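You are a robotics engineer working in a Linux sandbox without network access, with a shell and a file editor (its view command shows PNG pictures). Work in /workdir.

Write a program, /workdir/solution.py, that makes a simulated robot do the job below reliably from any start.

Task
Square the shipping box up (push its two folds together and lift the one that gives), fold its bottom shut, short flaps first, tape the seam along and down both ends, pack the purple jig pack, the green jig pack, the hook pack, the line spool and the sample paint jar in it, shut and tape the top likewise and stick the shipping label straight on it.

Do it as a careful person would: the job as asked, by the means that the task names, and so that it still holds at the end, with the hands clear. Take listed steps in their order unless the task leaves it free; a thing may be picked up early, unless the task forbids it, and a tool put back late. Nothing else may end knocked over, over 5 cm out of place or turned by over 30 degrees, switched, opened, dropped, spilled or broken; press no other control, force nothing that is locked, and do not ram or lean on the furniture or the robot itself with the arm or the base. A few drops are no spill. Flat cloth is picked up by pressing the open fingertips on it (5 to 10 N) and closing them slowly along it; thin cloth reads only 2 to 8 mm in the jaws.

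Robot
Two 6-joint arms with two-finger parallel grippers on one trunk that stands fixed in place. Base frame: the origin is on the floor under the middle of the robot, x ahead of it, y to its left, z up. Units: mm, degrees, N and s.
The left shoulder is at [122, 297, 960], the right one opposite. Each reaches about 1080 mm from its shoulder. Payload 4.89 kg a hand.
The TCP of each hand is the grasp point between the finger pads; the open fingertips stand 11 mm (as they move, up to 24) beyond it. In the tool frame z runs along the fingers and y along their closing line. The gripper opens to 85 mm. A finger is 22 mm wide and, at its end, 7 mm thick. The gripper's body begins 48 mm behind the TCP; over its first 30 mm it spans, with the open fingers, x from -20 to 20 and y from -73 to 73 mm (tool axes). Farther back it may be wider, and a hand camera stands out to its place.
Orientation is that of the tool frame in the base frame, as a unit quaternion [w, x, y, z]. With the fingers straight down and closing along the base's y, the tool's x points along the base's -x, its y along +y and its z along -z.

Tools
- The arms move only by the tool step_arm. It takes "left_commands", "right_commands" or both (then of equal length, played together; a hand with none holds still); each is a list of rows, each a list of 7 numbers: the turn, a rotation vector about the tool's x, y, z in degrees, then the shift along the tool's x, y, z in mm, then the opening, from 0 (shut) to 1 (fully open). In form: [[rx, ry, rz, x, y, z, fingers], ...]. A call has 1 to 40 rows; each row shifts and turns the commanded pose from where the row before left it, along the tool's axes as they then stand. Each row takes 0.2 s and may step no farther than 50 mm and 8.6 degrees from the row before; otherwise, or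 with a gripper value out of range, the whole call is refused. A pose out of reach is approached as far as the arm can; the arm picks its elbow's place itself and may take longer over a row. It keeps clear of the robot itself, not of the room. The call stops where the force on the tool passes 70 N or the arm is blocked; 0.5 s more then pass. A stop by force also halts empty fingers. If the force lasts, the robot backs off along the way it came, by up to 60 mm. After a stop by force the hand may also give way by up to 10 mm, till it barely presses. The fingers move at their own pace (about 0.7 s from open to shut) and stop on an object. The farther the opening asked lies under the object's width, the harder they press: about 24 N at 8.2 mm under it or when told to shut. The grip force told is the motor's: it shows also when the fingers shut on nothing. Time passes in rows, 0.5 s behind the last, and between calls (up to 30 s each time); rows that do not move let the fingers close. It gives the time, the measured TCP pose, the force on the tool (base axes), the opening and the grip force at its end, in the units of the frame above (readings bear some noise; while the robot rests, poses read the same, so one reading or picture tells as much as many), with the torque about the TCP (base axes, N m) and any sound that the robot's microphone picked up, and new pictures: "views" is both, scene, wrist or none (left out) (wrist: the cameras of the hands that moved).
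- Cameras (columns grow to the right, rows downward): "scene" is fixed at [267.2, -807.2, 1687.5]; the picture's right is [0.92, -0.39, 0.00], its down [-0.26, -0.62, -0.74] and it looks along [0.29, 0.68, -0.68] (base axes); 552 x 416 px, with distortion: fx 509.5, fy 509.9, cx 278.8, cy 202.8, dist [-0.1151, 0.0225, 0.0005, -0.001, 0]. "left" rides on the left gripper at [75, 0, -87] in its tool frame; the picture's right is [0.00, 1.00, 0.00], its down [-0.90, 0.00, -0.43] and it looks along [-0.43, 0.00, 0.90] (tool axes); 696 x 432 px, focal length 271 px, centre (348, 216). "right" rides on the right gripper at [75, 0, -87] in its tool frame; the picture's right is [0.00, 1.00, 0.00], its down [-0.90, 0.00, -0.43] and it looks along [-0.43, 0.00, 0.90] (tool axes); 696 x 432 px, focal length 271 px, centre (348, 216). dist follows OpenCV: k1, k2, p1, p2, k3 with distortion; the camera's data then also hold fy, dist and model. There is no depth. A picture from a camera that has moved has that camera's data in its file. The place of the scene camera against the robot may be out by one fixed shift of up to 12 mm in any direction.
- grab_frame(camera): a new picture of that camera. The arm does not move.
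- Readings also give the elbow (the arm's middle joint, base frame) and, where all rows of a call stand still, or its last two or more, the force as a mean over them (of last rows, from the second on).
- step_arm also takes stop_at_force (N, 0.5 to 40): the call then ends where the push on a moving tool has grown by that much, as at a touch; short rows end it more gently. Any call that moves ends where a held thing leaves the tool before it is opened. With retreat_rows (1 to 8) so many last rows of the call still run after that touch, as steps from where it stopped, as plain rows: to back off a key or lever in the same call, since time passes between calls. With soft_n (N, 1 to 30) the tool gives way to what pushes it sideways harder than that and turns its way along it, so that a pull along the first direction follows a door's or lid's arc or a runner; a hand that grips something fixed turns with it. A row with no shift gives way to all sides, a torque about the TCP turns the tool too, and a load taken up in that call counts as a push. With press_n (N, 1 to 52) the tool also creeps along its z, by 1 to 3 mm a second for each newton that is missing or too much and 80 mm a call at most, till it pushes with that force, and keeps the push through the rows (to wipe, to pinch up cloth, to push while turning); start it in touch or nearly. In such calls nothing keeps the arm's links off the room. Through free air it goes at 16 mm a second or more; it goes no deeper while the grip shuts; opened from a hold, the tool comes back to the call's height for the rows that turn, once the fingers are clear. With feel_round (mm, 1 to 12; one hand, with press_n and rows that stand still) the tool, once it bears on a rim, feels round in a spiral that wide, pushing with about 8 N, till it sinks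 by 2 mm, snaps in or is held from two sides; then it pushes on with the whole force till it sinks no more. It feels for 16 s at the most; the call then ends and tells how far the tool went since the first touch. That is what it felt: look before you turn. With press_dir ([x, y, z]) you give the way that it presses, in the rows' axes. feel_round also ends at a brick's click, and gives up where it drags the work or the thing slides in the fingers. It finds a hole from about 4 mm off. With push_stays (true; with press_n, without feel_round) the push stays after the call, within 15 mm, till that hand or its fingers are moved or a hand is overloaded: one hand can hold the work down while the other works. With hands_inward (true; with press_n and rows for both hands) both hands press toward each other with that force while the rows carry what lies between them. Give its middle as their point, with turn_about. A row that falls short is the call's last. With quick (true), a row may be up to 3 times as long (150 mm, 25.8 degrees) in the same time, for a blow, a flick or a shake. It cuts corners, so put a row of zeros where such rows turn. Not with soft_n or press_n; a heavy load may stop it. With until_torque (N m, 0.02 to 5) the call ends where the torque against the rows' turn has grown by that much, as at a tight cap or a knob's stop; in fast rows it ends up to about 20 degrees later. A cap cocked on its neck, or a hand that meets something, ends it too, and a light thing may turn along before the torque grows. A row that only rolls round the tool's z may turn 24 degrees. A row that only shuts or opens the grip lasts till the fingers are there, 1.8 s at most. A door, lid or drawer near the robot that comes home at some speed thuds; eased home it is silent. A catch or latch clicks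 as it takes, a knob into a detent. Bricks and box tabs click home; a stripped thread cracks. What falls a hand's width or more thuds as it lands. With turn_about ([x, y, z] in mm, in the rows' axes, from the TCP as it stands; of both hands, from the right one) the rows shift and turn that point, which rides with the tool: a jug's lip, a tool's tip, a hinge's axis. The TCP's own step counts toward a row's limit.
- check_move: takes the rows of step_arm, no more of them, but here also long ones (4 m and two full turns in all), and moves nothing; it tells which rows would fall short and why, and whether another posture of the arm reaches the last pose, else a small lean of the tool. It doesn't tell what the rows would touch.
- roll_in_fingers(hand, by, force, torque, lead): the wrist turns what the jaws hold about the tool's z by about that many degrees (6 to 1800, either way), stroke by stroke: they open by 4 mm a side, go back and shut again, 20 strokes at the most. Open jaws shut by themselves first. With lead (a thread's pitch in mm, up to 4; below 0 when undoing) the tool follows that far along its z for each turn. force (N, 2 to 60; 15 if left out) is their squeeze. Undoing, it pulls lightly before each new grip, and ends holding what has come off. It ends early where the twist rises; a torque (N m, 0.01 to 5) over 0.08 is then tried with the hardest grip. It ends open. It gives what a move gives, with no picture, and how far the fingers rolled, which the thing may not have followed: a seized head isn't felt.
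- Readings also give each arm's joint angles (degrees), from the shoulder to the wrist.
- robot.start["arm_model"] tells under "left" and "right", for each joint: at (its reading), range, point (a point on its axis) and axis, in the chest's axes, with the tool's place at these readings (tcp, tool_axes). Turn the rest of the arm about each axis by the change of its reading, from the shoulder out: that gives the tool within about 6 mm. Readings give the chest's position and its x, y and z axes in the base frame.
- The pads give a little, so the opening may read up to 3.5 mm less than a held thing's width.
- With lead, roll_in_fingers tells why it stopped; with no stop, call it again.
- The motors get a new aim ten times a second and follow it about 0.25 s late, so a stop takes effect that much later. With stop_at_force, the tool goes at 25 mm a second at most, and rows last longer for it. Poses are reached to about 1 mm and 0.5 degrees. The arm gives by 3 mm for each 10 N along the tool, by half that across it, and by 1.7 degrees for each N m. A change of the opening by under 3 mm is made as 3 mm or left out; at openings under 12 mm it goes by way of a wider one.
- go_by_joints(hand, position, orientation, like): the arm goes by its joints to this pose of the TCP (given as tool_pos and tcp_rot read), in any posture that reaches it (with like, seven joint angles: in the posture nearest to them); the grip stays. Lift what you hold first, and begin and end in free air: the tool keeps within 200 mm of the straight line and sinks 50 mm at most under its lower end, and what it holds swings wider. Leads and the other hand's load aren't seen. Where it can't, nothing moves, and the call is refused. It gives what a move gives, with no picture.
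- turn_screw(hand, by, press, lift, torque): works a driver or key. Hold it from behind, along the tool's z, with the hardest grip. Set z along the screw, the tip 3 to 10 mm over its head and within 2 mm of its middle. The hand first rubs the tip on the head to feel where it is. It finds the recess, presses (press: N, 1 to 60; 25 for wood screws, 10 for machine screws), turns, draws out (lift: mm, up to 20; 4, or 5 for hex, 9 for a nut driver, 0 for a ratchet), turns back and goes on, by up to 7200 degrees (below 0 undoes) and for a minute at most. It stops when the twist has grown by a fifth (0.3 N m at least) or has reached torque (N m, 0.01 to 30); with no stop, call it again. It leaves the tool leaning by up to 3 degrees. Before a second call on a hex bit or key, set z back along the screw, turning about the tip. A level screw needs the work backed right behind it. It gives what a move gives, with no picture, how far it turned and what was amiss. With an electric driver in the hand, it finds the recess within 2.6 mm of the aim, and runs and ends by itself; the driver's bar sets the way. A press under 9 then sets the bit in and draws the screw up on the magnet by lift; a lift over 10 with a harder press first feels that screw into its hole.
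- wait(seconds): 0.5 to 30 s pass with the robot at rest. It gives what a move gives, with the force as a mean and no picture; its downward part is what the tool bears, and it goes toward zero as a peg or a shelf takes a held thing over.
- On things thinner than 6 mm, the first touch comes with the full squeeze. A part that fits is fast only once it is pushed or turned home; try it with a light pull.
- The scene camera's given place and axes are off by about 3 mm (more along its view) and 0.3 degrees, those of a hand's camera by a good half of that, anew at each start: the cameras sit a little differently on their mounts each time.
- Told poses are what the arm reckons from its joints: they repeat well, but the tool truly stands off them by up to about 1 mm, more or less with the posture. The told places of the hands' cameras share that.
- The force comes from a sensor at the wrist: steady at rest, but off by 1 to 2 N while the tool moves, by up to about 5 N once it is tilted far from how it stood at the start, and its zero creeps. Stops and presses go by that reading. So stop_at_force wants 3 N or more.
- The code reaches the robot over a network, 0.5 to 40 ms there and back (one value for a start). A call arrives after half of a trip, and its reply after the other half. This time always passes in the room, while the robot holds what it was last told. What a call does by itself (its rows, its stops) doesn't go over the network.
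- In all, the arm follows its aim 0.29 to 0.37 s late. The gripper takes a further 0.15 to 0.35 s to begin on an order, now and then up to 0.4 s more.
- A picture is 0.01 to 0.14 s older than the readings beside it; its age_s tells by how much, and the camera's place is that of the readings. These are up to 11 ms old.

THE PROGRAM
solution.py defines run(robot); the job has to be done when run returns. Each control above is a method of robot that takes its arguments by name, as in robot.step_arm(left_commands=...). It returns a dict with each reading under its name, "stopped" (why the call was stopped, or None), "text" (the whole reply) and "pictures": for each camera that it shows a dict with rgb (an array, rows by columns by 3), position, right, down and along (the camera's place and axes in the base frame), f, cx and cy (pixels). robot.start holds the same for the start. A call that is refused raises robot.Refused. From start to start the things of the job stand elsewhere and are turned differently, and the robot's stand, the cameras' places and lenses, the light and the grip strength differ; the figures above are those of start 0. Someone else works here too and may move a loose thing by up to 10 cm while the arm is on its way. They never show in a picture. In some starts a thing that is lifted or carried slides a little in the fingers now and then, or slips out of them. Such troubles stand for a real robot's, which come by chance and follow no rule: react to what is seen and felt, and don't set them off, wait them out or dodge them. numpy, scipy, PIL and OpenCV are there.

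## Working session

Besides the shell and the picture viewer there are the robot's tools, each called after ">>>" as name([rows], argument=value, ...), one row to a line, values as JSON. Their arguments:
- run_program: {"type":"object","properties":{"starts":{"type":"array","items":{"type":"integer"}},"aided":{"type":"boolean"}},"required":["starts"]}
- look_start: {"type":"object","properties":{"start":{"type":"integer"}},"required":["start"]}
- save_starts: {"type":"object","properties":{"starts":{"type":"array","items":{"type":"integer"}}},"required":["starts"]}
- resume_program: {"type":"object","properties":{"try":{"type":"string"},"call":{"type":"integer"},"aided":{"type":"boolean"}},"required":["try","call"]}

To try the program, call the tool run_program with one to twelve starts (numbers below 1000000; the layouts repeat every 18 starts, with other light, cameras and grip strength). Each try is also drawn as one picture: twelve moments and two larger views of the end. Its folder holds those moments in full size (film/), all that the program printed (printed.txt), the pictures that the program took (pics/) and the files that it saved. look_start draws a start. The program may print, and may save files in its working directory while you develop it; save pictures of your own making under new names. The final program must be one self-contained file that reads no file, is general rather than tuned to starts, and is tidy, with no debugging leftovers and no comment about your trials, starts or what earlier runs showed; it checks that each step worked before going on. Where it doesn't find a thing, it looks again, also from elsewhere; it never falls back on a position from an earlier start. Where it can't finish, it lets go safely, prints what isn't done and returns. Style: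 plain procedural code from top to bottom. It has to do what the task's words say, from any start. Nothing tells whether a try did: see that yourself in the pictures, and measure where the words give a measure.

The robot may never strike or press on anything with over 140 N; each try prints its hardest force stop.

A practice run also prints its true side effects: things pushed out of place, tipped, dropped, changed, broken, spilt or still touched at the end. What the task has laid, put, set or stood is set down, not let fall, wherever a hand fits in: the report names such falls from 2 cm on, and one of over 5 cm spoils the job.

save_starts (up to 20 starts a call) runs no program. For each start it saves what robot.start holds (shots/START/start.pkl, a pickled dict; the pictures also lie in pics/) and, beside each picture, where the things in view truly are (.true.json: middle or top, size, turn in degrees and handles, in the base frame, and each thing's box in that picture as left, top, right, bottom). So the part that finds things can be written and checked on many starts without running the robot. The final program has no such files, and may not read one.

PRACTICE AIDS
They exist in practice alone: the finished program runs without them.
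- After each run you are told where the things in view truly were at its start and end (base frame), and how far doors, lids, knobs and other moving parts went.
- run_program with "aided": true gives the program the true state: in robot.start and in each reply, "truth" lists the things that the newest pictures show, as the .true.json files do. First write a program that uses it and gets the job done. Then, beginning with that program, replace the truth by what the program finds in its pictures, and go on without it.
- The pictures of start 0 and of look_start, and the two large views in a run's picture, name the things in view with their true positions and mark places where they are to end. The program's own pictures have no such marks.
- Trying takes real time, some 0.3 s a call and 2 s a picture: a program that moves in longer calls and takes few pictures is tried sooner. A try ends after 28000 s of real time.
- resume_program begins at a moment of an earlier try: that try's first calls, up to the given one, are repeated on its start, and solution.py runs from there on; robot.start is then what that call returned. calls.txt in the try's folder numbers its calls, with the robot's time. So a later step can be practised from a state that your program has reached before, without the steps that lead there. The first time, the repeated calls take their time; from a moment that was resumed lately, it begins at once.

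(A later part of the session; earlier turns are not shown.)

```bash
cd /workdir; cat dev/s2.py
```

```text
# ---------------------------------------------------------------- seeing
# A shape is a list of convex parts, each its corners (in the thing's frame) and the colours it shows.

COLOURS = {  # least and most hue, least saturation
    'red': (-20, 13, 0.5), 'card': (25, 41, 0.3), 'tape': (22, 38, 0.62), 'yellow': (41, 66, 0.45),
    'green': (70, 105, 0.36), 'blue': (206, 236, 0.35), 'purple': (245, 300, 0.28),
}
VIEWPOINTS = {'left': [(720, 480, 1060), (720, 340, 1060), (760, 640, 1040), (640, 520, 1060)],
              'right': [(740, -190, 1060), (760, -340, 1040), (720, -90, 1060), (620, -230, 1060)]}


def block(length, width, height, at=(0, 0, 0)):
    return vec(*at) + [(x * length / 2, y * width / 2, z * height) for x in (-1, 1) for y in (-1, 1) for z in (0, 1)]


def drum(diameter, height, at=(0, 0, 0)):
    return vec(*at) + [(diameter / 2 * cos(a), diameter / 2 * sin(a), z) for a in range(0, 360, 20) for z in (0, height)]


def look(hand):
    """A new picture of a hand's camera, with a mask for each colour."""
    reply = bot['robot'].grab_frame(camera=hand)
    bot['truth'] = reply.get('truth', [])  #D
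    view = dict(reply['pictures'][hand])
    smooth = cv2.GaussianBlur(np.float32(view['rgb']) / 255, (0, 0), 0.7)
    hue, saturation, value = cv2.split(cv2.cvtColor(smooth, cv2.COLOR_RGB2HSV))
    for name, (low, high, least) in COLOURS.items():
        view[name] = ((hue - low) % 360 < high - low) & (saturation > least) & (value > 0.13)
    view['white'] = (saturation < 0.45) & (value > 0.62) & ~view['card']
    view['axes'] = np.column_stack([view['right'], view['down'], view['along']])
    return view


def project(view, points):
    seen = (points - view['position']) @ view['axes']
    return np.float32(view['f'] * seen[..., :2] / np.maximum(seen[..., 2:], 10) + (view['cx'] - 0.5, view['cy'] - 0.5))


def blobs(view, colour, z):
    """Where the largest patches of a colour lie over the table, if they are at the height `z`."""
    mask = cv2.morphologyEx(np.uint8(view[colour]), cv2.MORPH_CLOSE, np.ones((7, 7)))
    _, _, stats, middles = cv2.connectedComponentsWithStats(mask)
    points = []
    for area, (u, v) in sorted(zip(stats[1:, cv2.CC_STAT_AREA], middles[1:].tolist()), reverse=True):
        ray = view['axes'] @ vec(u - view['cx'], v - view['cy'], view['f'])
        point = view['position'] + ray * (z - view['position'][2]) / min(ray[2], -1)
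        if area > 40 and 520 < point[0] < 1200 and abs(point[1]) < 950:
            points.append(point)
    return points[:4]


def outline(view, corners):
    """Spots along the silhouette of a convex body, and the way out of it in the picture at each."""
    hull = cv2.convexHull(project(view, corners), returnPoints=False).ravel()
    loop = corners[[*hull, hull[0]]]
    way = np.r_[0, np.cumsum(np.linalg.norm(np.diff(loop, axis=0), axis=1))]
    at = (np.arange(64) + 0.5) * way[-1] / 64
    spots = np.column_stack([np.interp(at, way, column) for column in loop.T])
    sides = np.diff(project(view, loop), axis=0)[np.searchsorted(way, at) - 1]
    return spots, sides[:, ::-1] * np.float32([1, -1]) / (np.linalg.norm(sides, axis=1, keepdims=True) + 1e-6)


def match(view, shape, guess, span, swing, step=6):
    """Shift and turn a shape on the level till its outline lies on its colours' edges. Gives a score up to 1 and the pose."""
    point, axes = guess
    size = max(np.linalg.norm(corners[:, :2], axis=1).max() for corners, _ in shape)
    masks = [np.float32(np.any([view[colour] for colour in colours], axis=0)) for _, colours in shape]
    while True:
        blur = max(0.9, 0.5 * step * view['f'] / np.linalg.norm(point - view['position']))
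        soft = [cv2.GaussianBlur(mask, (0, 0), blur) for mask in masks]
        grid = step * np.arange(-(span // step), span // step + 1)
        shifts = np.array([(x, y, 0) for x in grid for y in grid])
        turn = np.degrees(step / size)
        trials = []
        for yaw in turn * np.arange(-(swing // turn), swing // turn + 1):
            scores = 0
            for (corners, _), mask in zip(shape, soft):
                spots, outward = outline(view, point + corners @ (rot(Z, yaw) @ axes).T)
                pixels = project(view, spots + shifts[:, None])
                inner, outer = (cv2.remap(mask, np.float32(pixels + side * 1.7 * blur * outward), None, cv2.INTER_LINEAR,
                                          borderMode=cv2.BORDER_REPLICATE) for side in (-1, 1))
                scores += (inner - outer).mean(axis=1) / len(shape)
            trials.append((scores.max(), yaw, scores.argmax()))
        score, yaw, best = max(trials)
        point, axes = point + shifts[best], rot(Z, yaw) @ axes
        if step < 1:
            return score, (point, axes)
        span, swing, step = 1.7 * step, min(swing, 1.7 * turn), step / 3


def find(hand, what, spot):
    """Look over the hand's side of the table, from one place after another, till `spot` gives something."""
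    for point in VIEWPOINTS[hand]:
        fingers(**{hand: 1})
        travel(**{hand: [raised(hand, 980), (vec(*point), DOWN)]})
        found = spot(look(hand))
        if found:
            return found
    raise Trouble(f'the {what} is not to be seen')


def box_shape(height, skew=0):
    corners = np.vstack([block(246, 176, height - 5), block(236, 186, height - 2)])
    return [(corners + np.outer(corners[:, 1], sin(skew) * X), ('card',))]


def spot_box(view, height, span):
    """Note where the standing box is, if it shows. It may be a little out of square."""
    _, rough = match(view, box_shape(height), known['box'], span, span / 4, 9)
    score, box = max((match(view, box_shape(height + more, skew), rough, 9, 4, 2.7)
                      for more in (-4, -2, 0, 2, 4) for skew in (-2.3, 0, 2.3)), key=lambda found: found[0])
    SEEN('shipping box inside', score, box, view, box_shape(height))  #D
    if score > 0.4:
        known['box'] = box
    return score > 0.4


def find_box(height):
    """Look at the standing box with the left hand. Gives the frame in the middle of its top, and the picture."""
    for offset in ((-70, 120), (-90, 20), (-160, 70)):
        fingers(left=1)
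        travel(left=[raised('left', TABLE + height + 60), (known['box'][0] + (*offset, height + 150), DOWN)])
        view = look('left')
        if spot_box(view, height, 110):
            return shifted(known['box'], height * Z), view
    raise Trouble('the box is not to be seen')
```

```bash
cd /workdir; cat dev/s3.py
```

```text
# ---------------------------------------------------------------- squaring the box
# `fold` is the frame on the table at the middle of the left fold: x away from the robot, y to the left.

FLAT_BOX = [(block(272, 418, 0, (0, 0, 11)), ('card',))]
LYING = on_table(765, 282)  # the left fold of the opened tube
STANDING = on_table(760, 172, -90)  # the middle of the tube that was stood up


def left_tip(fold, y, z=0.5, lean=0):
    return within(fold, touching(vec(10, y, z + 12 * max(0, sin(lean))), rot(X, -lean) @ DOWN, (0, -7, SHUT_TIP)))


def right_tip(fold, y, z=1.5, lean=0):
    return within(fold, touching(vec(27, y, z), rot(X, lean) @ DOWN, (0, 7, SHUT_TIP)))


def under_wall(fold, angle, radius=155, lower=0, lean=55):
    """The right fingertips under the right wall, which stands at `angle`."""
    return right_tip(fold, -240 - radius * cos(angle) - 2 * sin(angle), 3 + radius * sin(angle) - lower, lean)


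def short_flap(hand, angle, back=0):
    """The grip from the front on a short bottom flap of the lying tube, whose short walls stand at `angle`."""
    up = vec(0, -cos(angle), sin(angle))
    foot, tilt = (6, 30) if hand == 'left' else (6 - 2 * HALF_LENGTH, 0)
    z = cos(tilt) * X - sin(tilt) * up
    return within(LYING, (vec(-107, foot - 2, 3) + 90 * up - back * z, frame(z, -up)))


def spot_flat_box(view):
    score, flat = match(view, FLAT_BOX, on_table(800, 180), 160, 25, 12)
    SEEN('flat', score, flat, view, FLAT_BOX)  #D
    return flat if score > 0.3 else None


def fingertips_at_folds():
    """Set a fingertip on the table at each fold of the flat box. Gives the frame of the left fold."""
    def both(out, z, **options):  # the left hand leans inward, to keep off what stands beside the box
        return move(left=left_tip(fold, out, z, -24), right=right_tip(fold, -422 - out, 1.2 * z), **options)

    flat = find('left', 'flat box', spot_flat_box)
    fold = shifted(flat, flat[1] @ (210 * Y))
    fingers(left=0, right=0)
    travel(left=left_tip(fold, -8, 130, -24), right=right_tip(fold, -414, 130))
    if not close_to(flat, match(look('left'), FLAT_BOX, flat, 120, 25, 12)[1], 20, 6):
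        raise Trouble('the flat box has been moved')
    both(-8, 16, step=15)
    both(12, 16, step=6)  # going outward just over the card moves aside a pack that lies close to a fold
    if both(10, 3, step=5, stop_at_force=8):
        raise Trouble('a fingertip came down on something')
    both(10, 1)
    fold = shifted(fold, fold[1] @ (-18 * Y))
    move(left=left_tip(fold, 2), right=right_tip(fold, -422), step=4, turn=4)
    return fold


def take_short_flap(hand):
    fingers(**{hand: 0.45})
    before = short_flap(hand, 40, 70)
    travel(**{hand: [shifted(before, 70 * Z), before]})
    go(hand, short_flap(hand, 40), step=15)
    pinch(hand, 'short flap')


def open_tube():
    """Squeeze the two folds, lift the right one, and end with the right hand on the right flap."""
    fold = fingertips_at_folds()
    move(left=left_tip(fold, -13), right=right_tip(fold, -410), step=2)
    tb('squeezed')  #D
    if (force('left') - force('right')) @ fold[1][:, 1] < 6:
        raise Trouble('the folds were not between the hands')
    go('right', right_tip(fold, -410, 19.5), step=3)
    move(left=left_tip(fold, 0), right=right_tip(fold, -418, 35), step=3)
    tb('lifted')  #D
    shares = steps(0, 1, 16)
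    move(left=[left_tip(blend(fold, LYING, s), 0, lean=8 * s) for s in shares],
         right=[under_wall(blend(fold, LYING, s), 14 + 36 * s, 180 - 20 * s, 12 - 12 * s, 48 * s) for s in shares])
    for angles in (steps(50, 83, 11), steps(83, 40, 9)):
        move(left=[left_tip(LYING, 0, lean=0.85 * a - 34.5) for a in angles], right=[under_wall(LYING, a) for a in angles])
        tb('open')  #D
    go('left', [left_tip(LYING, 15, 30), left_tip(LYING, 20, 170)])
    take_short_flap('left')
    go('right', [under_wall(LYING, 36, 250), shifted(under_wall(LYING, 36, 250), vec(-210, -30, 20))])
    take_short_flap('right')
    tb('gripped', 'left')  #D
    grip(left=0.4)
    go('left', [short_flap('left', 40, 60), short_flap('left', 90, 70)])


def stand_tube_up():
    """Bend the tube past square by its right flap, take the left one too, and stand it bottom up."""
    go('right', [short_flap('right', a) for a in steps(40, 133, 19)])
    bot['robot'].wait(seconds=15)
    go('right', [short_flap('right', a) for a in steps(133, 90, 9)])
    fingers(left=0.45)
    go('left', short_flap('left', 90), step=15)
    pinch('left', 'short flap')
    tb('both')  #D
    middle = shifted(LYING, vec(0, -118, 93))
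    held = {hand: relative(middle, aim(hand)) for hand in HANDS}
    poses = [at_height(blend(middle, (STANDING[0], rot(Y, 90)), s),
                       TABLE + 136 * sin(90 * s) + 93 * cos(90 * s) + min(12, 60 * s)) for s in steps(0, 1, 18)]
    move(**{hand: [within(pose, held[hand]) for pose in poses] for hand in HANDS})
    move(**{hand: shifted(aim(hand), -12 * Z) for hand in HANDS}, step=4)
    tb('down')  #D
    grip(left=0.4, right=0.4)
    move(**{hand: shifted(aim(hand), 75 * Z) for hand in HANDS}, step=20)
    known['box'] = STANDING
    tb('stands', 'left')  #D


def square_box():
    park('right')
    persist(open_tube, HANDS)
    stand_tube_up()


# ---------------------------------------------------------------- shutting four flaps
# `top` is the frame in the middle of the face to be shut: x along the seam, y across it.

def on_flap(outward, angle, radius, along=0, clear=2):
    """A point over the outer face of the flap on the side `outward`, folded by `angle`."""
    hinge = outward * HALF_LENGTH - 6 * Z if outward[0] else outward * HALF_WIDTH - 2 * Z
    up, out = cos(angle) * Z - sin(angle) * outward, cos(angle) * outward + sin(angle) * Z
    return hinge + radius * up + clear * out + along * (Y if outward[0] else X)


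def on_far_flap(top, angle, clear=2):
    axes = rot(Y, -15 * max(0, 1 - angle / 60)) @ rot(Z, 90) @ DOWN
    return within(top, touching(on_flap(X, angle, 74, 30, clear), axes, (0, -42.5 - 3 * sin(angle), OPEN_TIP)))


def crease_short_flaps(top):
    """Fold the short flaps of the empty box well past flat. They stay nearly shut, and keep it square."""
    def fingertip(outward, angle, radius=62, clear=2):
        axes = rot(np.cross(Z, outward), 20 * max(0, 1 - angle / 130)) @ rot(Z, 90) @ DOWN
        return within(top, touching(on_flap(outward, angle, radius, 0, clear), axes, (0, 7 * outward[0], SHUT_TIP)))

    def both(angles, **where):
        move(left=[fingertip(-X, a, **where) for a in angles], right=[fingertip(X, a, **where) for a in angles], step=25)

    fingers(left=0, right=0)
    both([0], radius=125, clear=22)
    both([0], clear=17)
    tb('folding')  #D
    both([0, *steps(0, 130, 18)])
    bot['robot'].wait(seconds=8)
    both(steps(130, 60, 8))
    move(left=shifted(aim('left'), vec(0, 60, 100)), right=shifted(aim('right'), vec(0, -250, 100)))
    tb('creased', 'left')  #D


def bring_to_workplace(height):
    """Draw the open box over the table by a long flap, unless it is in place. Gives the frame where its flaps fold."""
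    flap = vec(0, HALF_WIDTH, height - 16), DOWN
    for _ in range(3):
        find_box(height)
        if close_to(known['box'], WORKPLACE, 12, 4):
            return shifted(known['box'], (height - 88) * Z)
        fingers(left=0.5)
        travel(left=within(known['box'], shifted(flap, 65 * Z)))
        go('left', within(known['box'], flap), step=20)
        pinch('left', 'long flap')
        tb('taken')  #D
        go('left', [within(blend(known['box'], WORKPLACE, s), shifted(flap, Z)) for s in steps(0, 1, 15)])
        grip(left=0.3)
        known['box'] = WORKPLACE
    raise Trouble('the box does not stay at the workplace')


def hold_short_flaps(top):
    """Press both creased short flaps flat, with a finger of the left hand on each."""
    fingers(left=1)
    travel(left=[shifted(on_far_flap(top, 93), 130 * Z), shifted(on_far_flap(top, 93), 35 * Z)])
    go('left', on_far_flap(top, 93), step=10)
    tb('held', 'left')  #D


def fold_short_flaps(top):
    """Fold both short flaps at once; the left hand's open fingers end up holding both."""
    def near(angle, clear=2):
        point = on_flap(-X, angle, 62 - 10 * sin(angle) ** 4, -25, clear + 11 * abs(sin(angle - 45)))
        return within(top, touching(point, rot(Y, -45) @ DOWN, (0, 0, SHUT_TIP)))

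    fingers(left=1, right=0)
    travel(left=shifted(on_far_flap(top, 0, 18), 55 * Z), right=shifted(near(0, 60), top[1] @ vec(0, -200, 60)))
    move(left=on_far_flap(top, 0, 18), right=[near(0, 40), near(0, 18)])
    tb('pre')  #D
    angles = [0, *steps(0, 92, 18)]
    move(left=[on_far_flap(top, min(a, 25 + a / 2)) for a in angles], right=[near(a) for a in angles], step=10)
    tb('mid', 'left')  #D
    go('left', [on_far_flap(top, a) for a in steps(71, 93, 5)])
    tb('short', 'left')  #D
    nudge('right', top[1] @ vec(-130, -30, 50))


def fold_long_flaps(top):
    """Fold both long flaps; the left hand ends up holding them flat, a finger on each."""
    def right_flap(angle, along=-118):
        return within(top, (on_flap(-Y, angle, 74, along, 0), rot(X, -angle) @ frame(vec(1, 0, 0.15), -Z)))

    def left_flap(angle, clear=2):
        spot = 11 * sin(angle), 22.5 + 3 * sin(angle), HALF_OPEN_TIP
        return within(top, touching(on_flap(Y, angle, 66, -50, clear), rot(Y, -10) @ DOWN, spot))

    fingers(right=0.5)
    travel(right=[shifted(right_flap(0, -200), top[1] @ vec(0, -130, 40)), right_flap(0, -185)])
    go('right', right_flap(0), step=15)
    pinch('right', 'long flap')
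    tb('gripA')  #D
    go('right', [right_flap(a) for a in steps(0, 75, 15)])
    tb('A', 'left')  #D
    nudge('left', 115 * Z)
    free = force('left')
    fingers(left=0.53)
    go('left', [shifted(left_flap(0, 20), 50 * Z), left_flap(0, 20)])
    go('left', [left_flap(a) for a in (0, *steps(0, 73, 15))], step=10)
    tb('B', 'left')  #D
    grip(right=0.1)
    go('right', right_flap(75, -200), step=15)
    go('left', [left_flap(a) for a in steps(73, 90, 4)] + [left_flap(90, -3)])
    press('left', -Z, 20, free, 2.7)
    tb('flat', 'left')  #D
    if tool('left')[0][2] > left_flap(90, 8)[0][2]:
        raise Trouble('the long flaps do not lie flat')
    nudge('right', top[1] @ vec(0, -170, 70))


def shut_bottom():
    crease_short_flaps(shifted(STANDING, HALF_SHUT_HEIGHT * Z))
    top = persist(lambda: bring_to_workplace(TUBE_HEIGHT), ['left'])
    hold_short_flaps(top)
    fold_long_flaps(top)


def shut_top():
    top = persist(lambda: bring_to_workplace(HALF_SHUT_HEIGHT), ['left'])
    fold_short_flaps(top)
    fold_long_flaps(top)
```

```bash
cd /workdir; cat dev/s4.py
```

```text
# ---------------------------------------------------------------- taping
# The frame of the lying gun is on the table under the roll's axle: x toward the nose, z up.

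GUN = [(block(120, 22, 30, (-132, -25, 14)), ('red',)), (drum(74, 0, (0, 0, 54)), ('red',)),
       (drum(108, 48, (0, 0, 5)), ('red', 'tape'))]
GUN_GRIP = vec(-94, -25, 26), frame(vec(1, 0, -1), X)
ROLLER = vec(103.5, -60.5, 29)


def spot_gun(view):
    matches = [match(view, GUN, on_table(*point[:2]), 48, 180, 8) for point in blobs(view, 'red', TABLE + 54)]
    score, gun = max(matches, key=lambda found: found[0], default=(0, None))
    SEEN('red tape gun', score, gun, view, GUN)  #D
    return gun if score > 0.36 else None


def gun_grip(gun):
    """The grip on the lying gun's handle, turned a little where the wrist would be at its end."""
    grips = [turned(within(gun, GUN_GRIP), skew) for skew in (0, -3, 3, -6, 6, -9, -12)]
    return next((pose for pose in grips if abs(wrist_roll('right', pose)) < 172), grips[0])


def take_gun():
    gun = find('right', 'tape gun', spot_gun)
    fingers(right=0.6)
    for _ in range(4):
        over = shifted(gun_grip(gun), 100 * Z)
        travel(right=[at_height(over, 990), over] if not close_to(aim('right'), over, 130, 30) else over)
        before, gun = gun, spot_gun(look('right'))
        if gun is None:
            break
        if close_to(before, gun, 12, 4):
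            pose = gun_grip(gun)
            travel(right=shifted(pose, 45 * Z))
            if go('right', pose, step=5, stop_at_force=10):
                raise Trouble('a finger came down on the tape gun')
            pinch('right', 'tape gun', 18, 30)
            known.setdefault('gun', gun)
            HUB('taken')  #D
            nudge('right', 60 * Z, step=15)
            return
    raise Trouble('the tape gun was lost from sight')


def put_gun_back():
    """Lay the gun where it lay, picking it up again if it has slipped."""
    if 'right' not in bot['holding']:
        if close_to(find('right', 'tape gun', spot_gun), known['gun'], 25, 15):
            return
        take_gun()
    pose = gun_grip(known['gun'])
    travel(right=[shifted(pose, vec(-60, -30, 230)), shifted(pose, 40 * Z)], step=30)
    HUB('back')  #D
    go('right', shifted(pose, 12 * Z), step=10)
    go('right', shifted(pose, -2 * Z), step=3)
    grip(right=0.6)
    nudge('right', 100 * Z)
    gun = spot_gun(look('right'))
    if gun is None or not close_to(gun, known['gun'], 35, 20):
        raise Trouble('the tape gun does not lie in its place')


def roll_tape(top):
    """Roll one strip up the far end, along the seam and down the near end, and cut it."""
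    def roller(x, z, pitch, y=0):
        axes = rot(X, 90) @ rot(Z, -pitch)
        return within(top, within((vec(x, y, z) - axes @ ROLLER, axes), GUN_GRIP))

    def lay(stretch, way, stiffness, rips, depth=0):
        """Roll along a stretch, again and harder till the tape is heard to run. Gives how deep the roller was set."""
        count = 0
        for newtons in (8, 10, 12):
            go('right', shifted(stretch[0], depth * way), step=5)
            depth += press('right', way, newtons, free, stiffness)
            go('right', [shifted(pose, depth * way) for pose in stretch[1:]], step=6)
            count += heard('rip')
            LOG(f'rips {count} {(top[1].T @ (force("right") - free)).round()}\n')  #D
            if count >= rips:
                return depth
            go('right', [shifted(pose, -12 * way) for pose in stretch[::-1]], step=10)
        raise Trouble('the tape did not take')

    end, tail, along = 124, 62, top[1][:, 0]
    beside = roller(110, 60, 60, -220)
    unwound = [at_height(aim('right'), 1000)] if wrist_roll('right', aim('right')) > 0 else []
    travel(right=[*unwound, beside, roller(end + 24, 40, 70), roller(end + 24, -tail, 78)], step=25)
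    HUB('far')  #D
    free = force('right')
    heard('rip')
    far = end + 5 - lay([roller(end + 5, -tail, 78), roller(end + 5, -12, 78)], -along, 0.7, 2)
    go('right', [roller(far + 5, 0, 78), roller(far + 3, 12, 78), roller(far - 8, 8, 78)], step=5)
    depth = lay([roller(far - 22, 6, 78), roller(70, 6, 78)], -Z, 2.0, 1)
    brace_box(top)
    lay([roller(70, 6, 78), roller(0, 5, 62), roller(3 - end, 3, 48)], -Z, 2.0, 5, depth)
    go('right', [roller(-end - 9, 2, 42), roller(-end - 18, -9, 32)], step=4)
    near = -end - 6 + lay([roller(-end - 6, -12, 30), roller(-end - 6, 4 - tail, 30)], along, 1.0, 2)
    go('right', [roller(near - 2, 4 - tail, 45), roller(near - 8, 4 - tail, 58)], turn=3)
    LOG(f'cut {bot["heard"]}\n')  #D
    go('right', roller(-end - 45, 4 - tail, 55), step=10)
    go('right', [roller(-end - 45, 40, 50), roller(-60, 80, 45, -220)], step=25)
    tb('taped', 'left')  #D
    if not heard('snap'):
        raise Trouble('the tape was not cut')


def brace_box(top):
    """Move the left hand off the seam, to press on the box's left edge."""
    brace = within(top, touching(vec(-20, 84, 0), rot(X, -30) @ rot(Z, -90) @ DOWN, (11, 0, HALF_OPEN_TIP)))
    if close_to(aim('left'), brace, 20, 10):
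        return
    nudge('left', 45 * Z)
    go('left', [shifted(aim('left'), top[1] @ (110 * Y)), shifted(brace, 35 * Z), shifted(brace, 8 * Z)])
    free = force('left')
    go('left', shifted(brace, -7 * Z), step=4)
    press('left', -Z, 20, free, 2.4)
    tb('brace')  #D


def tape_seam(height):
    """Tape the flaps that the left hand holds shut, and put the gun back."""
    def one_strip():
        take_gun()
        spot_box(look('left'), height, 27)
        try:
            roll_tape(shifted(known['box'], height * Z))
        except Trouble:
            if 'right' in bot['holding']:
                go('right', raised('right', TABLE + height + 260), step=15)
                persist(put_gun_back, ['right'])
            raise

    known.pop('gun', None)
    persist(one_strip, ['right'], 4)
    nudge('left', 60 * Z)
    persist(put_gun_back, ['right'], 4)
    park('right')
    tape_shares(height)


def tape_shares(height):
    """How much of the seam, of the near end and of the far end shows tape, seen from before and behind the box."""
    top, _ = find_box(height)
    lines = [np.linspace(*ends, 20) for ends in (((-110, 0, 0), (110, 0, 0)), ((-124, 0, -10), (-124, 0, -42)),
                                                 ((124, 0, -10), (124, 0, -42)))]
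    shown = np.zeros((3, 20), bool)
    for faces, pose in (((0, 1), (vec(-130, 0, 70), DOWN)), ((0, 2), (vec(150, 0, 60), rot(Y, -25) @ rot(Z, -150) @ DOWN))):
        travel(left=within(top, pose))
        view = look('left')
        for face in faces:
            pixels = project(view, top[0] + lines[face] @ top[1].T)
            shown[face] |= cv2.remap(np.uint8(view['tape']), pixels[None], None, cv2.INTER_NEAREST)[0] > 0
        KEEP('tape', view, top, lines)  #D
    LOG(f'tape shares {shown.mean(axis=1).tolist()}\n')  #D
    return shown.mean(axis=1)


# ---------------------------------------------------------------- turning the box over

def quarter_turn(box, goal, below, ahead):
    """Tip the box away from the robot between both hands; `below` and `ahead` are its reaches from its walls' middle."""
    def hands(angle, off, lift=0):
        point, axes = blend(box, goal, angle / 90)
        middle = point + (below * cos(angle) + ahead * sin(angle) + lift) * Z, axes @ rot(Y, angle + 15)
        return {hand: within(middle, touching(side * (HALF_WIDTH + 2 + off) * Y,
                                              frame(vec(cos(35), -side * sin(35), 0), side * Y), (-11, 0, 18)))
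                for hand, side in zip(HANDS, (1, -1))}

    def both(poses, **options):
        move(**{hand: [pose[hand] for pose in poses] for hand in HANDS}, **options)

    fingers(left=0.7, right=0.7)
    travel(**hands(0, 30, 50))
    both([hands(0, 12)])
    both([hands(0, -5)], step=3)
    tb('squeeze')  #D
    if (force('left') - force('right')) @ box[1][:, 1] < 8:
        raise Trouble('the box was not between the hands')
    both([hands(a, -5, 10 * min(1, a / 10)) for a in steps(0, 90, 18)])
    tb('turned')  #D
    both([hands(90, -5, -1)], step=3)
    both([hands(90, 8)], step=3)
    both([hands(90, 30, 10)])


def turn_over():
    travel(left=shifted(aim('left'), 170 * Y))
    quarter_turn(known['box'], WORKPLACE, 137, 124)
    quarter_turn(WORKPLACE, WORKPLACE, 124, 47)
    tb('over', 'left')  #D
    known['box'] = WORKPLACE
    move(**{hand: shifted(aim(hand), 190 * Z) for hand in HANDS})
    park('right')
```

```bash
cd /workdir; cat dev/s5.py; cat dev/dbg2.py
```

```text
# ---------------------------------------------------------------- packing

GOODS = {  # the hand on its side of the table, its colour and its shape
    'purple jig pack': ('left', 'purple', [(block(95, 50, 28), ('purple', 'white'))]),
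    'green jig pack': ('left', 'green', [(block(95, 50, 28), ('green', 'white'))]),
    'hook pack': ('right', 'yellow', [(block(70, 42, 24), ('yellow', 'white'))]),
    'line spool': ('right', 'blue', [(drum(54, 24), ('blue', 'white'))]),
    'sample paint jar': ('left', 'red', [(drum(48, 55), ('red', 'white')), (drum(48, 14, (0, 0, 41)), ('red',))]),
}
STACKS, CORNERS = [(33, -18), (-33, -18)], [(33, 52), (-33, 52)]  # where the TCP can go in the box
HAND_SPOTS = np.array([(0, 70, -60), (0, -70, -60), (95, 15, -90), (95, -15, -90), (-60, 0, -90), (0, 45, 0), (0, -45, 0)])


def resting(shape, axes):
    """A shape turned onto another of its sides."""
    body = shape[0][0] @ axes.T
    foot = vec(*body.mean(axis=0)[:2], body[:, 2].min())
    return [(corners @ axes.T - foot, colours) for corners, colours in shape]


def spot_good(view, name):
    """The pose and the size of one of the goods as it lies outside the box."""
    _, colour, shape = GOODS[name]
    sides = [np.eye(3), rot(X, 90), rot(Z, 90) @ rot(Y, 90)][:3 if len(shape[0][0]) == 8 else 2]
    best, found = 0.38, None
    for point in blobs(view, colour, TABLE + 25):
        for number, side in enumerate(sides):
            lying = resting(shape, side)
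            score, pose = match(view, lying, on_table(*point[:2]), 30, 180)
            LOG(f'{score:.2f}') if score > 0.3 else 0  #D
            if score - 0.06 * number > best and room([pose[0] + 20 * Z]) > 0:
                best, found = score - 0.06 * number, (pose, np.ptp(lying[0][0], axis=0))
                known['shape'] = lying  #D
    SEEN(name, best, found and found[0], view, known.get('shape'))  #D
    return found


def room(points):
    """How far these points keep from the box and from the label feeder."""
    tall = (known['box'], vec(125, 95, 190)), (known['label'], vec(75, 62, 80))
    return min((np.abs((points - point) @ axes) - half).max(axis=1).min() for (point, axes), half in tall)


def plan_packing(hand, thing, size, levels):
    """Choose the place in the box, the grip in the thing's frame, and the hand's pose for taking it."""
    length, width, height = size
    places = sorted(STACKS, key=levels.get) + (CORNERS if length < 75 else [])
    place = next((place for place in places if levels[place] + height < 80), None)
    if place is None:
        raise Trouble('there is no room left in the box')
    if place in CORNERS:
        held = max(28, height - 12) * Z, DOWN @ rot(Y, -22)
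    else:
        held = vec(-10 if length > 75 else 0, 0, max(24, height - 12)), DOWN

    def merit(pose):
        reach = wrist(hand, at_height(pose, 990)[0], pose[1][:, 2])[1]
        roll = abs(wrist_roll(hand, pose))
        return min(room(pose[0] + HAND_SPOTS @ pose[1].T), 25) + 3 * min(reach, 0) - 0.05 * roll - 100 * (roll > 168)

    yaws = range(0, 360, 20 if abs(length - width) < 2 else 180)
    return place, held, max((within(turned(thing, yaw), held) for yaw in yaws), key=merit)


def take_good(name, levels):
    hand = GOODS[name][0]
    thing, size = find(hand, name, lambda view: spot_good(view, name))
    for _ in range(4):
        over = shifted(plan_packing(hand, thing, size, levels)[2], 100 * Z)
        travel(**{hand: [raised(hand, 970), at_height(over, 970), over] if not close_to(aim(hand), over, 15, 90) else over})
        found = spot_good(look(hand), name)
        if found is None:
            break
        before, (thing, size) = thing, found
        place, held, take = plan_packing(hand, thing, size, levels)
        if np.linalg.norm(thing[0] - before[0]) < 12 and close_to(shifted(take, 100 * Z), over, 25, 45):
            fingers(**{hand: (size[1] + 22) / 85})
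            travel(**{hand: at_height(take, TABLE + size[2] + 32)}, step=20)
            if go(hand, take, step=5, stop_at_force=6) and tool(hand)[0][2] > take[0][2] + 6:
                raise Trouble(f'a finger came down on the {name}')
            pinch(hand, name, size[1] - 6, size[1] + 4)
            return place, held, size
    raise Trouble(f'the {name} was lost from sight')


def lay_in_box(name, levels):
    hand = GOODS[name][0]
    place, held, (_, width, height) = take_good(name, levels)
    take = aim(hand)
    point, axes = within(known['box'], (vec(*place, 0), rot(Z, 90 if place in CORNERS else -90)))
    put = point + held[0][2] * Z, axes @ held[1]
    carry = put[0][2] + HALF_SHUT_HEIGHT + 18
    travel(**{hand: [at_height(take, carry), at_height(put, carry)]}, step=30)
    go(hand, shifted(put, 75 * Z), step=20)
    go(hand, shifted(put, -2 * Z), step=4, stop_at_force=4)
    levels[place] = tool(hand)[0][2] - put[0][2] + height
    LOG(f'{name} {place} level {levels[place]:.0f} {force(hand).round()} gap {gap(hand)}\n')  #D
    if levels[place] > 84:
        travel(**{hand: [at_height(put, carry), at_height(take, carry), shifted(take, 20 * Z)]}, step=25)
        go(hand, take, step=4, stop_at_force=4)
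        raise Trouble(f'something is in the way of the {name}')
    grip(**{hand: (width + 10) / 85})
    go(hand, at_height(put, carry), step=25)


def in_box(name):
    """Whether the colour of one of the goods shows inside the open box."""
    hand, colour, _ = GOODS[name]
    fingers(**{hand: 1})
    over = within(known['box'], (vec(0, -18, HALF_SHUT_HEIGHT + 45), rot(Z, -90) @ DOWN))
    travel(**{hand: [raised(hand, over[0][2]), over]})
    inside = [np.abs(known['box'][1].T @ (point - known['box'][0])) for point in blobs(look(hand), colour, TABLE + 40)]
    return any(x < 120 and y < 90 for x, y, _ in inside)


def pack(name, levels):
    hand = GOODS[name][0]
    for _ in range(5):
        try:
            lay_in_box(name, levels)
            if in_box(name):
                return
            print(f'Trying again, as the {name} is not to be seen in the box.')
        except Trouble as trouble:
            print(f'Trying again, as {trouble}.')
            back_off(hand)
            if in_box(name):
                return
        park(*HANDS)
        find_box(HALF_SHUT_HEIGHT)
        park('left')
    raise Trouble(f'the {name} could not be put in the box')


def pack_goods():
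    persist(lambda: bring_to_workplace(HALF_SHUT_HEIGHT), ['left'])
    known['label'] = find('left', 'label', spot_label)
    levels = dict.fromkeys(STACKS + CORNERS, 8)
    for name, (hand, _, _) in GOODS.items():
        park(*(other for other in HANDS if other != hand))
        pack(name, levels)
    tb('packed', 'left')  #D


# ---------------------------------------------------------------- labelling
# A label's frame lies in its middle, with x from the barcode end to the other.

FEEDER_HEIGHT = 75


def label_shape(height):
    return [(block(130, 92, 0, (0, 0, height)), ('white',))]


def spot_label(view):
    """The frame on the table under the label on its feeder."""
    score, label = match(view, label_shape(FEEDER_HEIGHT), on_table(890, 510), 190, 50, 8)
    SEEN('shipping label', score, label, view, label_shape(FEEDER_HEIGHT))  #D
    return label if score > 0.45 else None


def label_grip(label, slope, ahead=0, up=0):
    """The left hand's pinch on the label's near end, with the fingers sloping down."""
    return within(label, touching(vec(ahead - 50, 0, up), rot(Y, slope) @ frame(X, Y), (0, 0, SHUT_TIP)))


def take_label():
    label = find('left', 'label', spot_label)
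    for _ in range(4):
        travel(left=within(label, (vec(-45, 0, FEEDER_HEIGHT + 115), rot(Y, -10) @ DOWN)))
        before, label = label, spot_label(look('left'))
        if label is None:
            break
        if close_to(before, label, 15, 4):
            label = shifted(label, FEEDER_HEIGHT * Z)
            fingers(left=0.25)
            travel(left=[label_grip(label, 20, -70, 110), label_grip(label, 20, -30)])
            if go('left', label_grip(label, 20), step=5, stop_at_force=8):
                raise Trouble('a finger ran into the label feeder')
            pinch('left', 'label', -1, 5)
            peel = [label_grip(label, 20, ahead, up) for ahead, up in ((-2, 15), (-15, 45), (-40, 110))]
            go('left', peel, step=8)
            lab('peeled')  #D
            return
    raise Trouble('the label was lost from sight')


def stick_label():
    def dab(along, z, tip=SHUT_TIP):
        return within(place, touching(vec(along, 0, z), rot(Y, -8) @ DOWN, (0, 0, tip)))

    def hold(z):
        return within(place, touching(vec(20, 0, z), rot(X, 20) @ rot(Z, 80) @ DOWN, (0, 0, SHUT_TIP)))

    top, _ = find_box(SHUT_HEIGHT)
    place = shifted(top, top[1] @ (-43 * Y))
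    persist(take_label, ['left'])
    travel(left=[label_grip(place, 20, 28, 115), label_grip(place, 20, 28, 80)], step=25)
    go('left', [label_grip(place, *way) for way in ((20, 28, 70), (22, 11, 47), (27, 3, 27), (32, 2, 16))], step=5)
    lab('laid')  #D
    fingers(right=0)
    travel(right=[shifted(hold(60), vec(0, -120, 60)), hold(40), hold(8)])
    free = force('right')
    go('right', hold(-1), step=4)
    press('right', -Z, 8, free, 2.5)
    fingers(left=0.17)
    go('left', label_grip(place, 32, 2, 19))
    go('left', [label_grip(place, 32, -30, 26), label_grip(place, 32, -100, 70)], step=6)
    lab('out')  #D
    go('right', hold(30))
    park('left')
    for opening, tip in ((0, SHUT_TIP), (0.7, 18)):
        fingers(right=opening)
        for along in (50, 17, -17, -50):
            go('right', [dab(along, 20, tip), dab(along, -3, tip)], step=8)
            LOG(f'{force("right")[2] - free[2]:.0f}')  #D
            go('right', dab(along, 20, tip))
    park('right')
    top, view = find_box(SHUT_HEIGHT)
    wanted = shifted(known['box'], top[1] @ (-43 * Y))
    score, label = match(view, label_shape(SHUT_HEIGHT), wanted, 40, 20)
    SEEN('shipping label', score, label, view, label_shape(SHUT_HEIGHT))  #D
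    if score < 0.45 or not close_to(label, wanted, 20, 5):
        raise Trouble('the label does not lie straight on the box')


# ---------------------------------------------------------------- the job

JOBS = [
    ('squaring the box', square_box),
    ('shutting the bottom', shut_bottom),
    ('taping the bottom', lambda: tape_seam(HALF_SHUT_HEIGHT)),
    ('turning the box over', turn_over),
    ('packing', pack_goods),
    ('shutting the top', shut_top),
    ('taping the top', lambda: tape_seam(SHUT_HEIGHT)),
    ('labelling', stick_label),
]


def let_go():
    """Set down what the hands still hold, and draw them back."""
    try:
        for hand in list(bot['holding']):
            go(hand, at_height(aim(hand), TABLE + 20), step=5, stop_at_force=4)
        back_off(*HANDS)
    except (Trouble, bot['robot'].Refused) as trouble:
        print(f'The hands could not be drawn back, as {trouble}.')


def run(robot):
    connect(robot)
    for number, (_, job) in enumerate(JOBS):
        if SKIP(number): continue  #D
        try:
            job()
        except (Trouble, robot.Refused) as trouble:
            print(f'Stopped, as {trouble}. Not done: {", ".join(name for name, _ in JOBS[number:])}.')
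            tb('stopped', 'left')  #D
            let_go()
            return
    park(*HANDS)
    print('The box is packed, taped and labelled.')


np.set_printoptions(precision=0, suppress=True, linewidth=200)
FIRST=0
import builtins
def print(*a,**k):
    with open('log.txt','a') as f: builtins.print(*a,**k,file=f)
    if str(a[0]).startswith(('Trying','Stopped','The ')): builtins.print(f'{bot["reply"]["time_s"]:.0f}s',*a)
def SETUP(): pass
def SKIP(n):
    if n==FIRST: SETUP()
    if n>=FIRST: print(f'== {n} t={bot["reply"]["time_s"]} ')
    return n<FIRST
def LOG(s): print(s,end='' if s.endswith('\n') else ' ')
def DEBUG(r):
    o=[l for l in r['text'].split('\n') if not l.startswith(('left_','right_','chest','time','heard','left joints','right joints','stops so')) and l.strip() and 'as much as was asked' not in l]
    o=[l.split('; the commanded')[0] for l in o if l not in bot.setdefault('told',set())]
    bot['told']=bot.get('told',set())|{l for l in o if l.startswith('hardest')}
    o=[l for l in o if 'left the tool' not in l or bot['holding']]
    if 'thud' in r['text']: o.append('THUD')
    if o: print(f'  !{r["time_s"]}',' / '.join(o)[:200])
def truth(cam):
    if 'truth' not in bot['robot'].start: return {}
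    return {t['name']:t for t in bot['robot'].grab_frame(camera=cam).get('truth',[])}
def tb(tag,cam=None):
    T=truth(cam) if cam else {}; o=[]
    for n,t in sorted(T.items()):
        if n=='shipping box inside': o.append(f"in{[round(v) for v in t['top']]}y{t['yaw']:.0f}")
        elif n=='shipping box': o.append(f"fw{[round(v) for v in t['centre']]}")
        elif 'flap' in n and abs(t['now'])>2.5: w=n.split(); o.append(f"{w[2][0]}{w[3][0].upper()}:{t['now']:.0f}")
        elif 'wall' in n and not any(x.startswith('th') for x in o): o.append(f"th:{180-t['now'] if 'back' in n else t['now']:.0f}")
    F=lambda h:f"{h[0]}{force(h).round().astype(int).tolist()}o{gap(h):.0f}".replace(' ','')
    print(tag,f"t={bot['reply']['time_s']:.0f}",F('left'),F('right'),' '.join(o))
def lab(tag):
    t=truth('left').get('shipping label'); print(tag,t and (t['centre'],t['yaw'],t['tilt']),gap('left'))
def SEEN(name,score,pose,view,shape):
    if pose is None: print(f'[{name}: none {score:.2f}]'); return
    yaw=np.degrees(np.arctan2(pose[1][1,0],pose[1][0,0])); T=bot.get('truth',[]); e=''; p=pose[0]; dy=0
    if name=='flat': p=p+pose[1]@vec(0,90,0); name='shipping box'; dy=90
    if 'label' in name: dy=90
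    if 'gun' in name: p=p-pose[1]@vec(39,9,0)
    ts=[t for t in T if name.endswith(t['name'])]
    if ts:
        t=min(ts,key=lambda t:np.linalg.norm(p[:2]-t.get('centre',t.get('top'))[:2])); e=f" err {(p[:2]-t.get('centre',t.get('top'))[:2]).round()} {(yaw-t['yaw']+dy+90)%180-90:.1f}"
    print(f'[{name[-10:]} {score:.2f} {p[:2].round()} {yaw:.0f}{e}]')
    im=view['rgb'][...,::-1].copy()
    for corners,_ in shape: cv2.polylines(im,[np.int32(cv2.convexHull(project(view,pose[0]+corners@pose[1].T))*16)],True,(255,255,0),1,cv2.LINE_AA,4)
    bot['n']=bot.get('n',0)+1; cv2.imwrite(f'seen_{bot["n"]:02d}_{name[-6:].replace(" ","")}.jpg',im)
def HUB(tag):
    v=look('right'); m=v['red'].copy(); m[170:]=0; r,c=np.nonzero(m)
    if len(r): print(f'hub {tag} {c.mean():.0f},{np.percentile(r,99):.0f} n{len(r)} gap {gap("right")}')
def KEEP(name,view,top,lines):
    im=view['rgb'][...,::-1].copy()
    for l in lines:
        for u,v in project(view,top[0]+l[[0,-1]]@top[1].T): cv2.circle(im,(int(u+.5),int(v+.5)),1,(255,255,0),-1)
    bot['n']=bot.get('n',0)+1; cv2.imwrite(f'seen_{bot["n"]:02d}_{name}.jpg',im)
```

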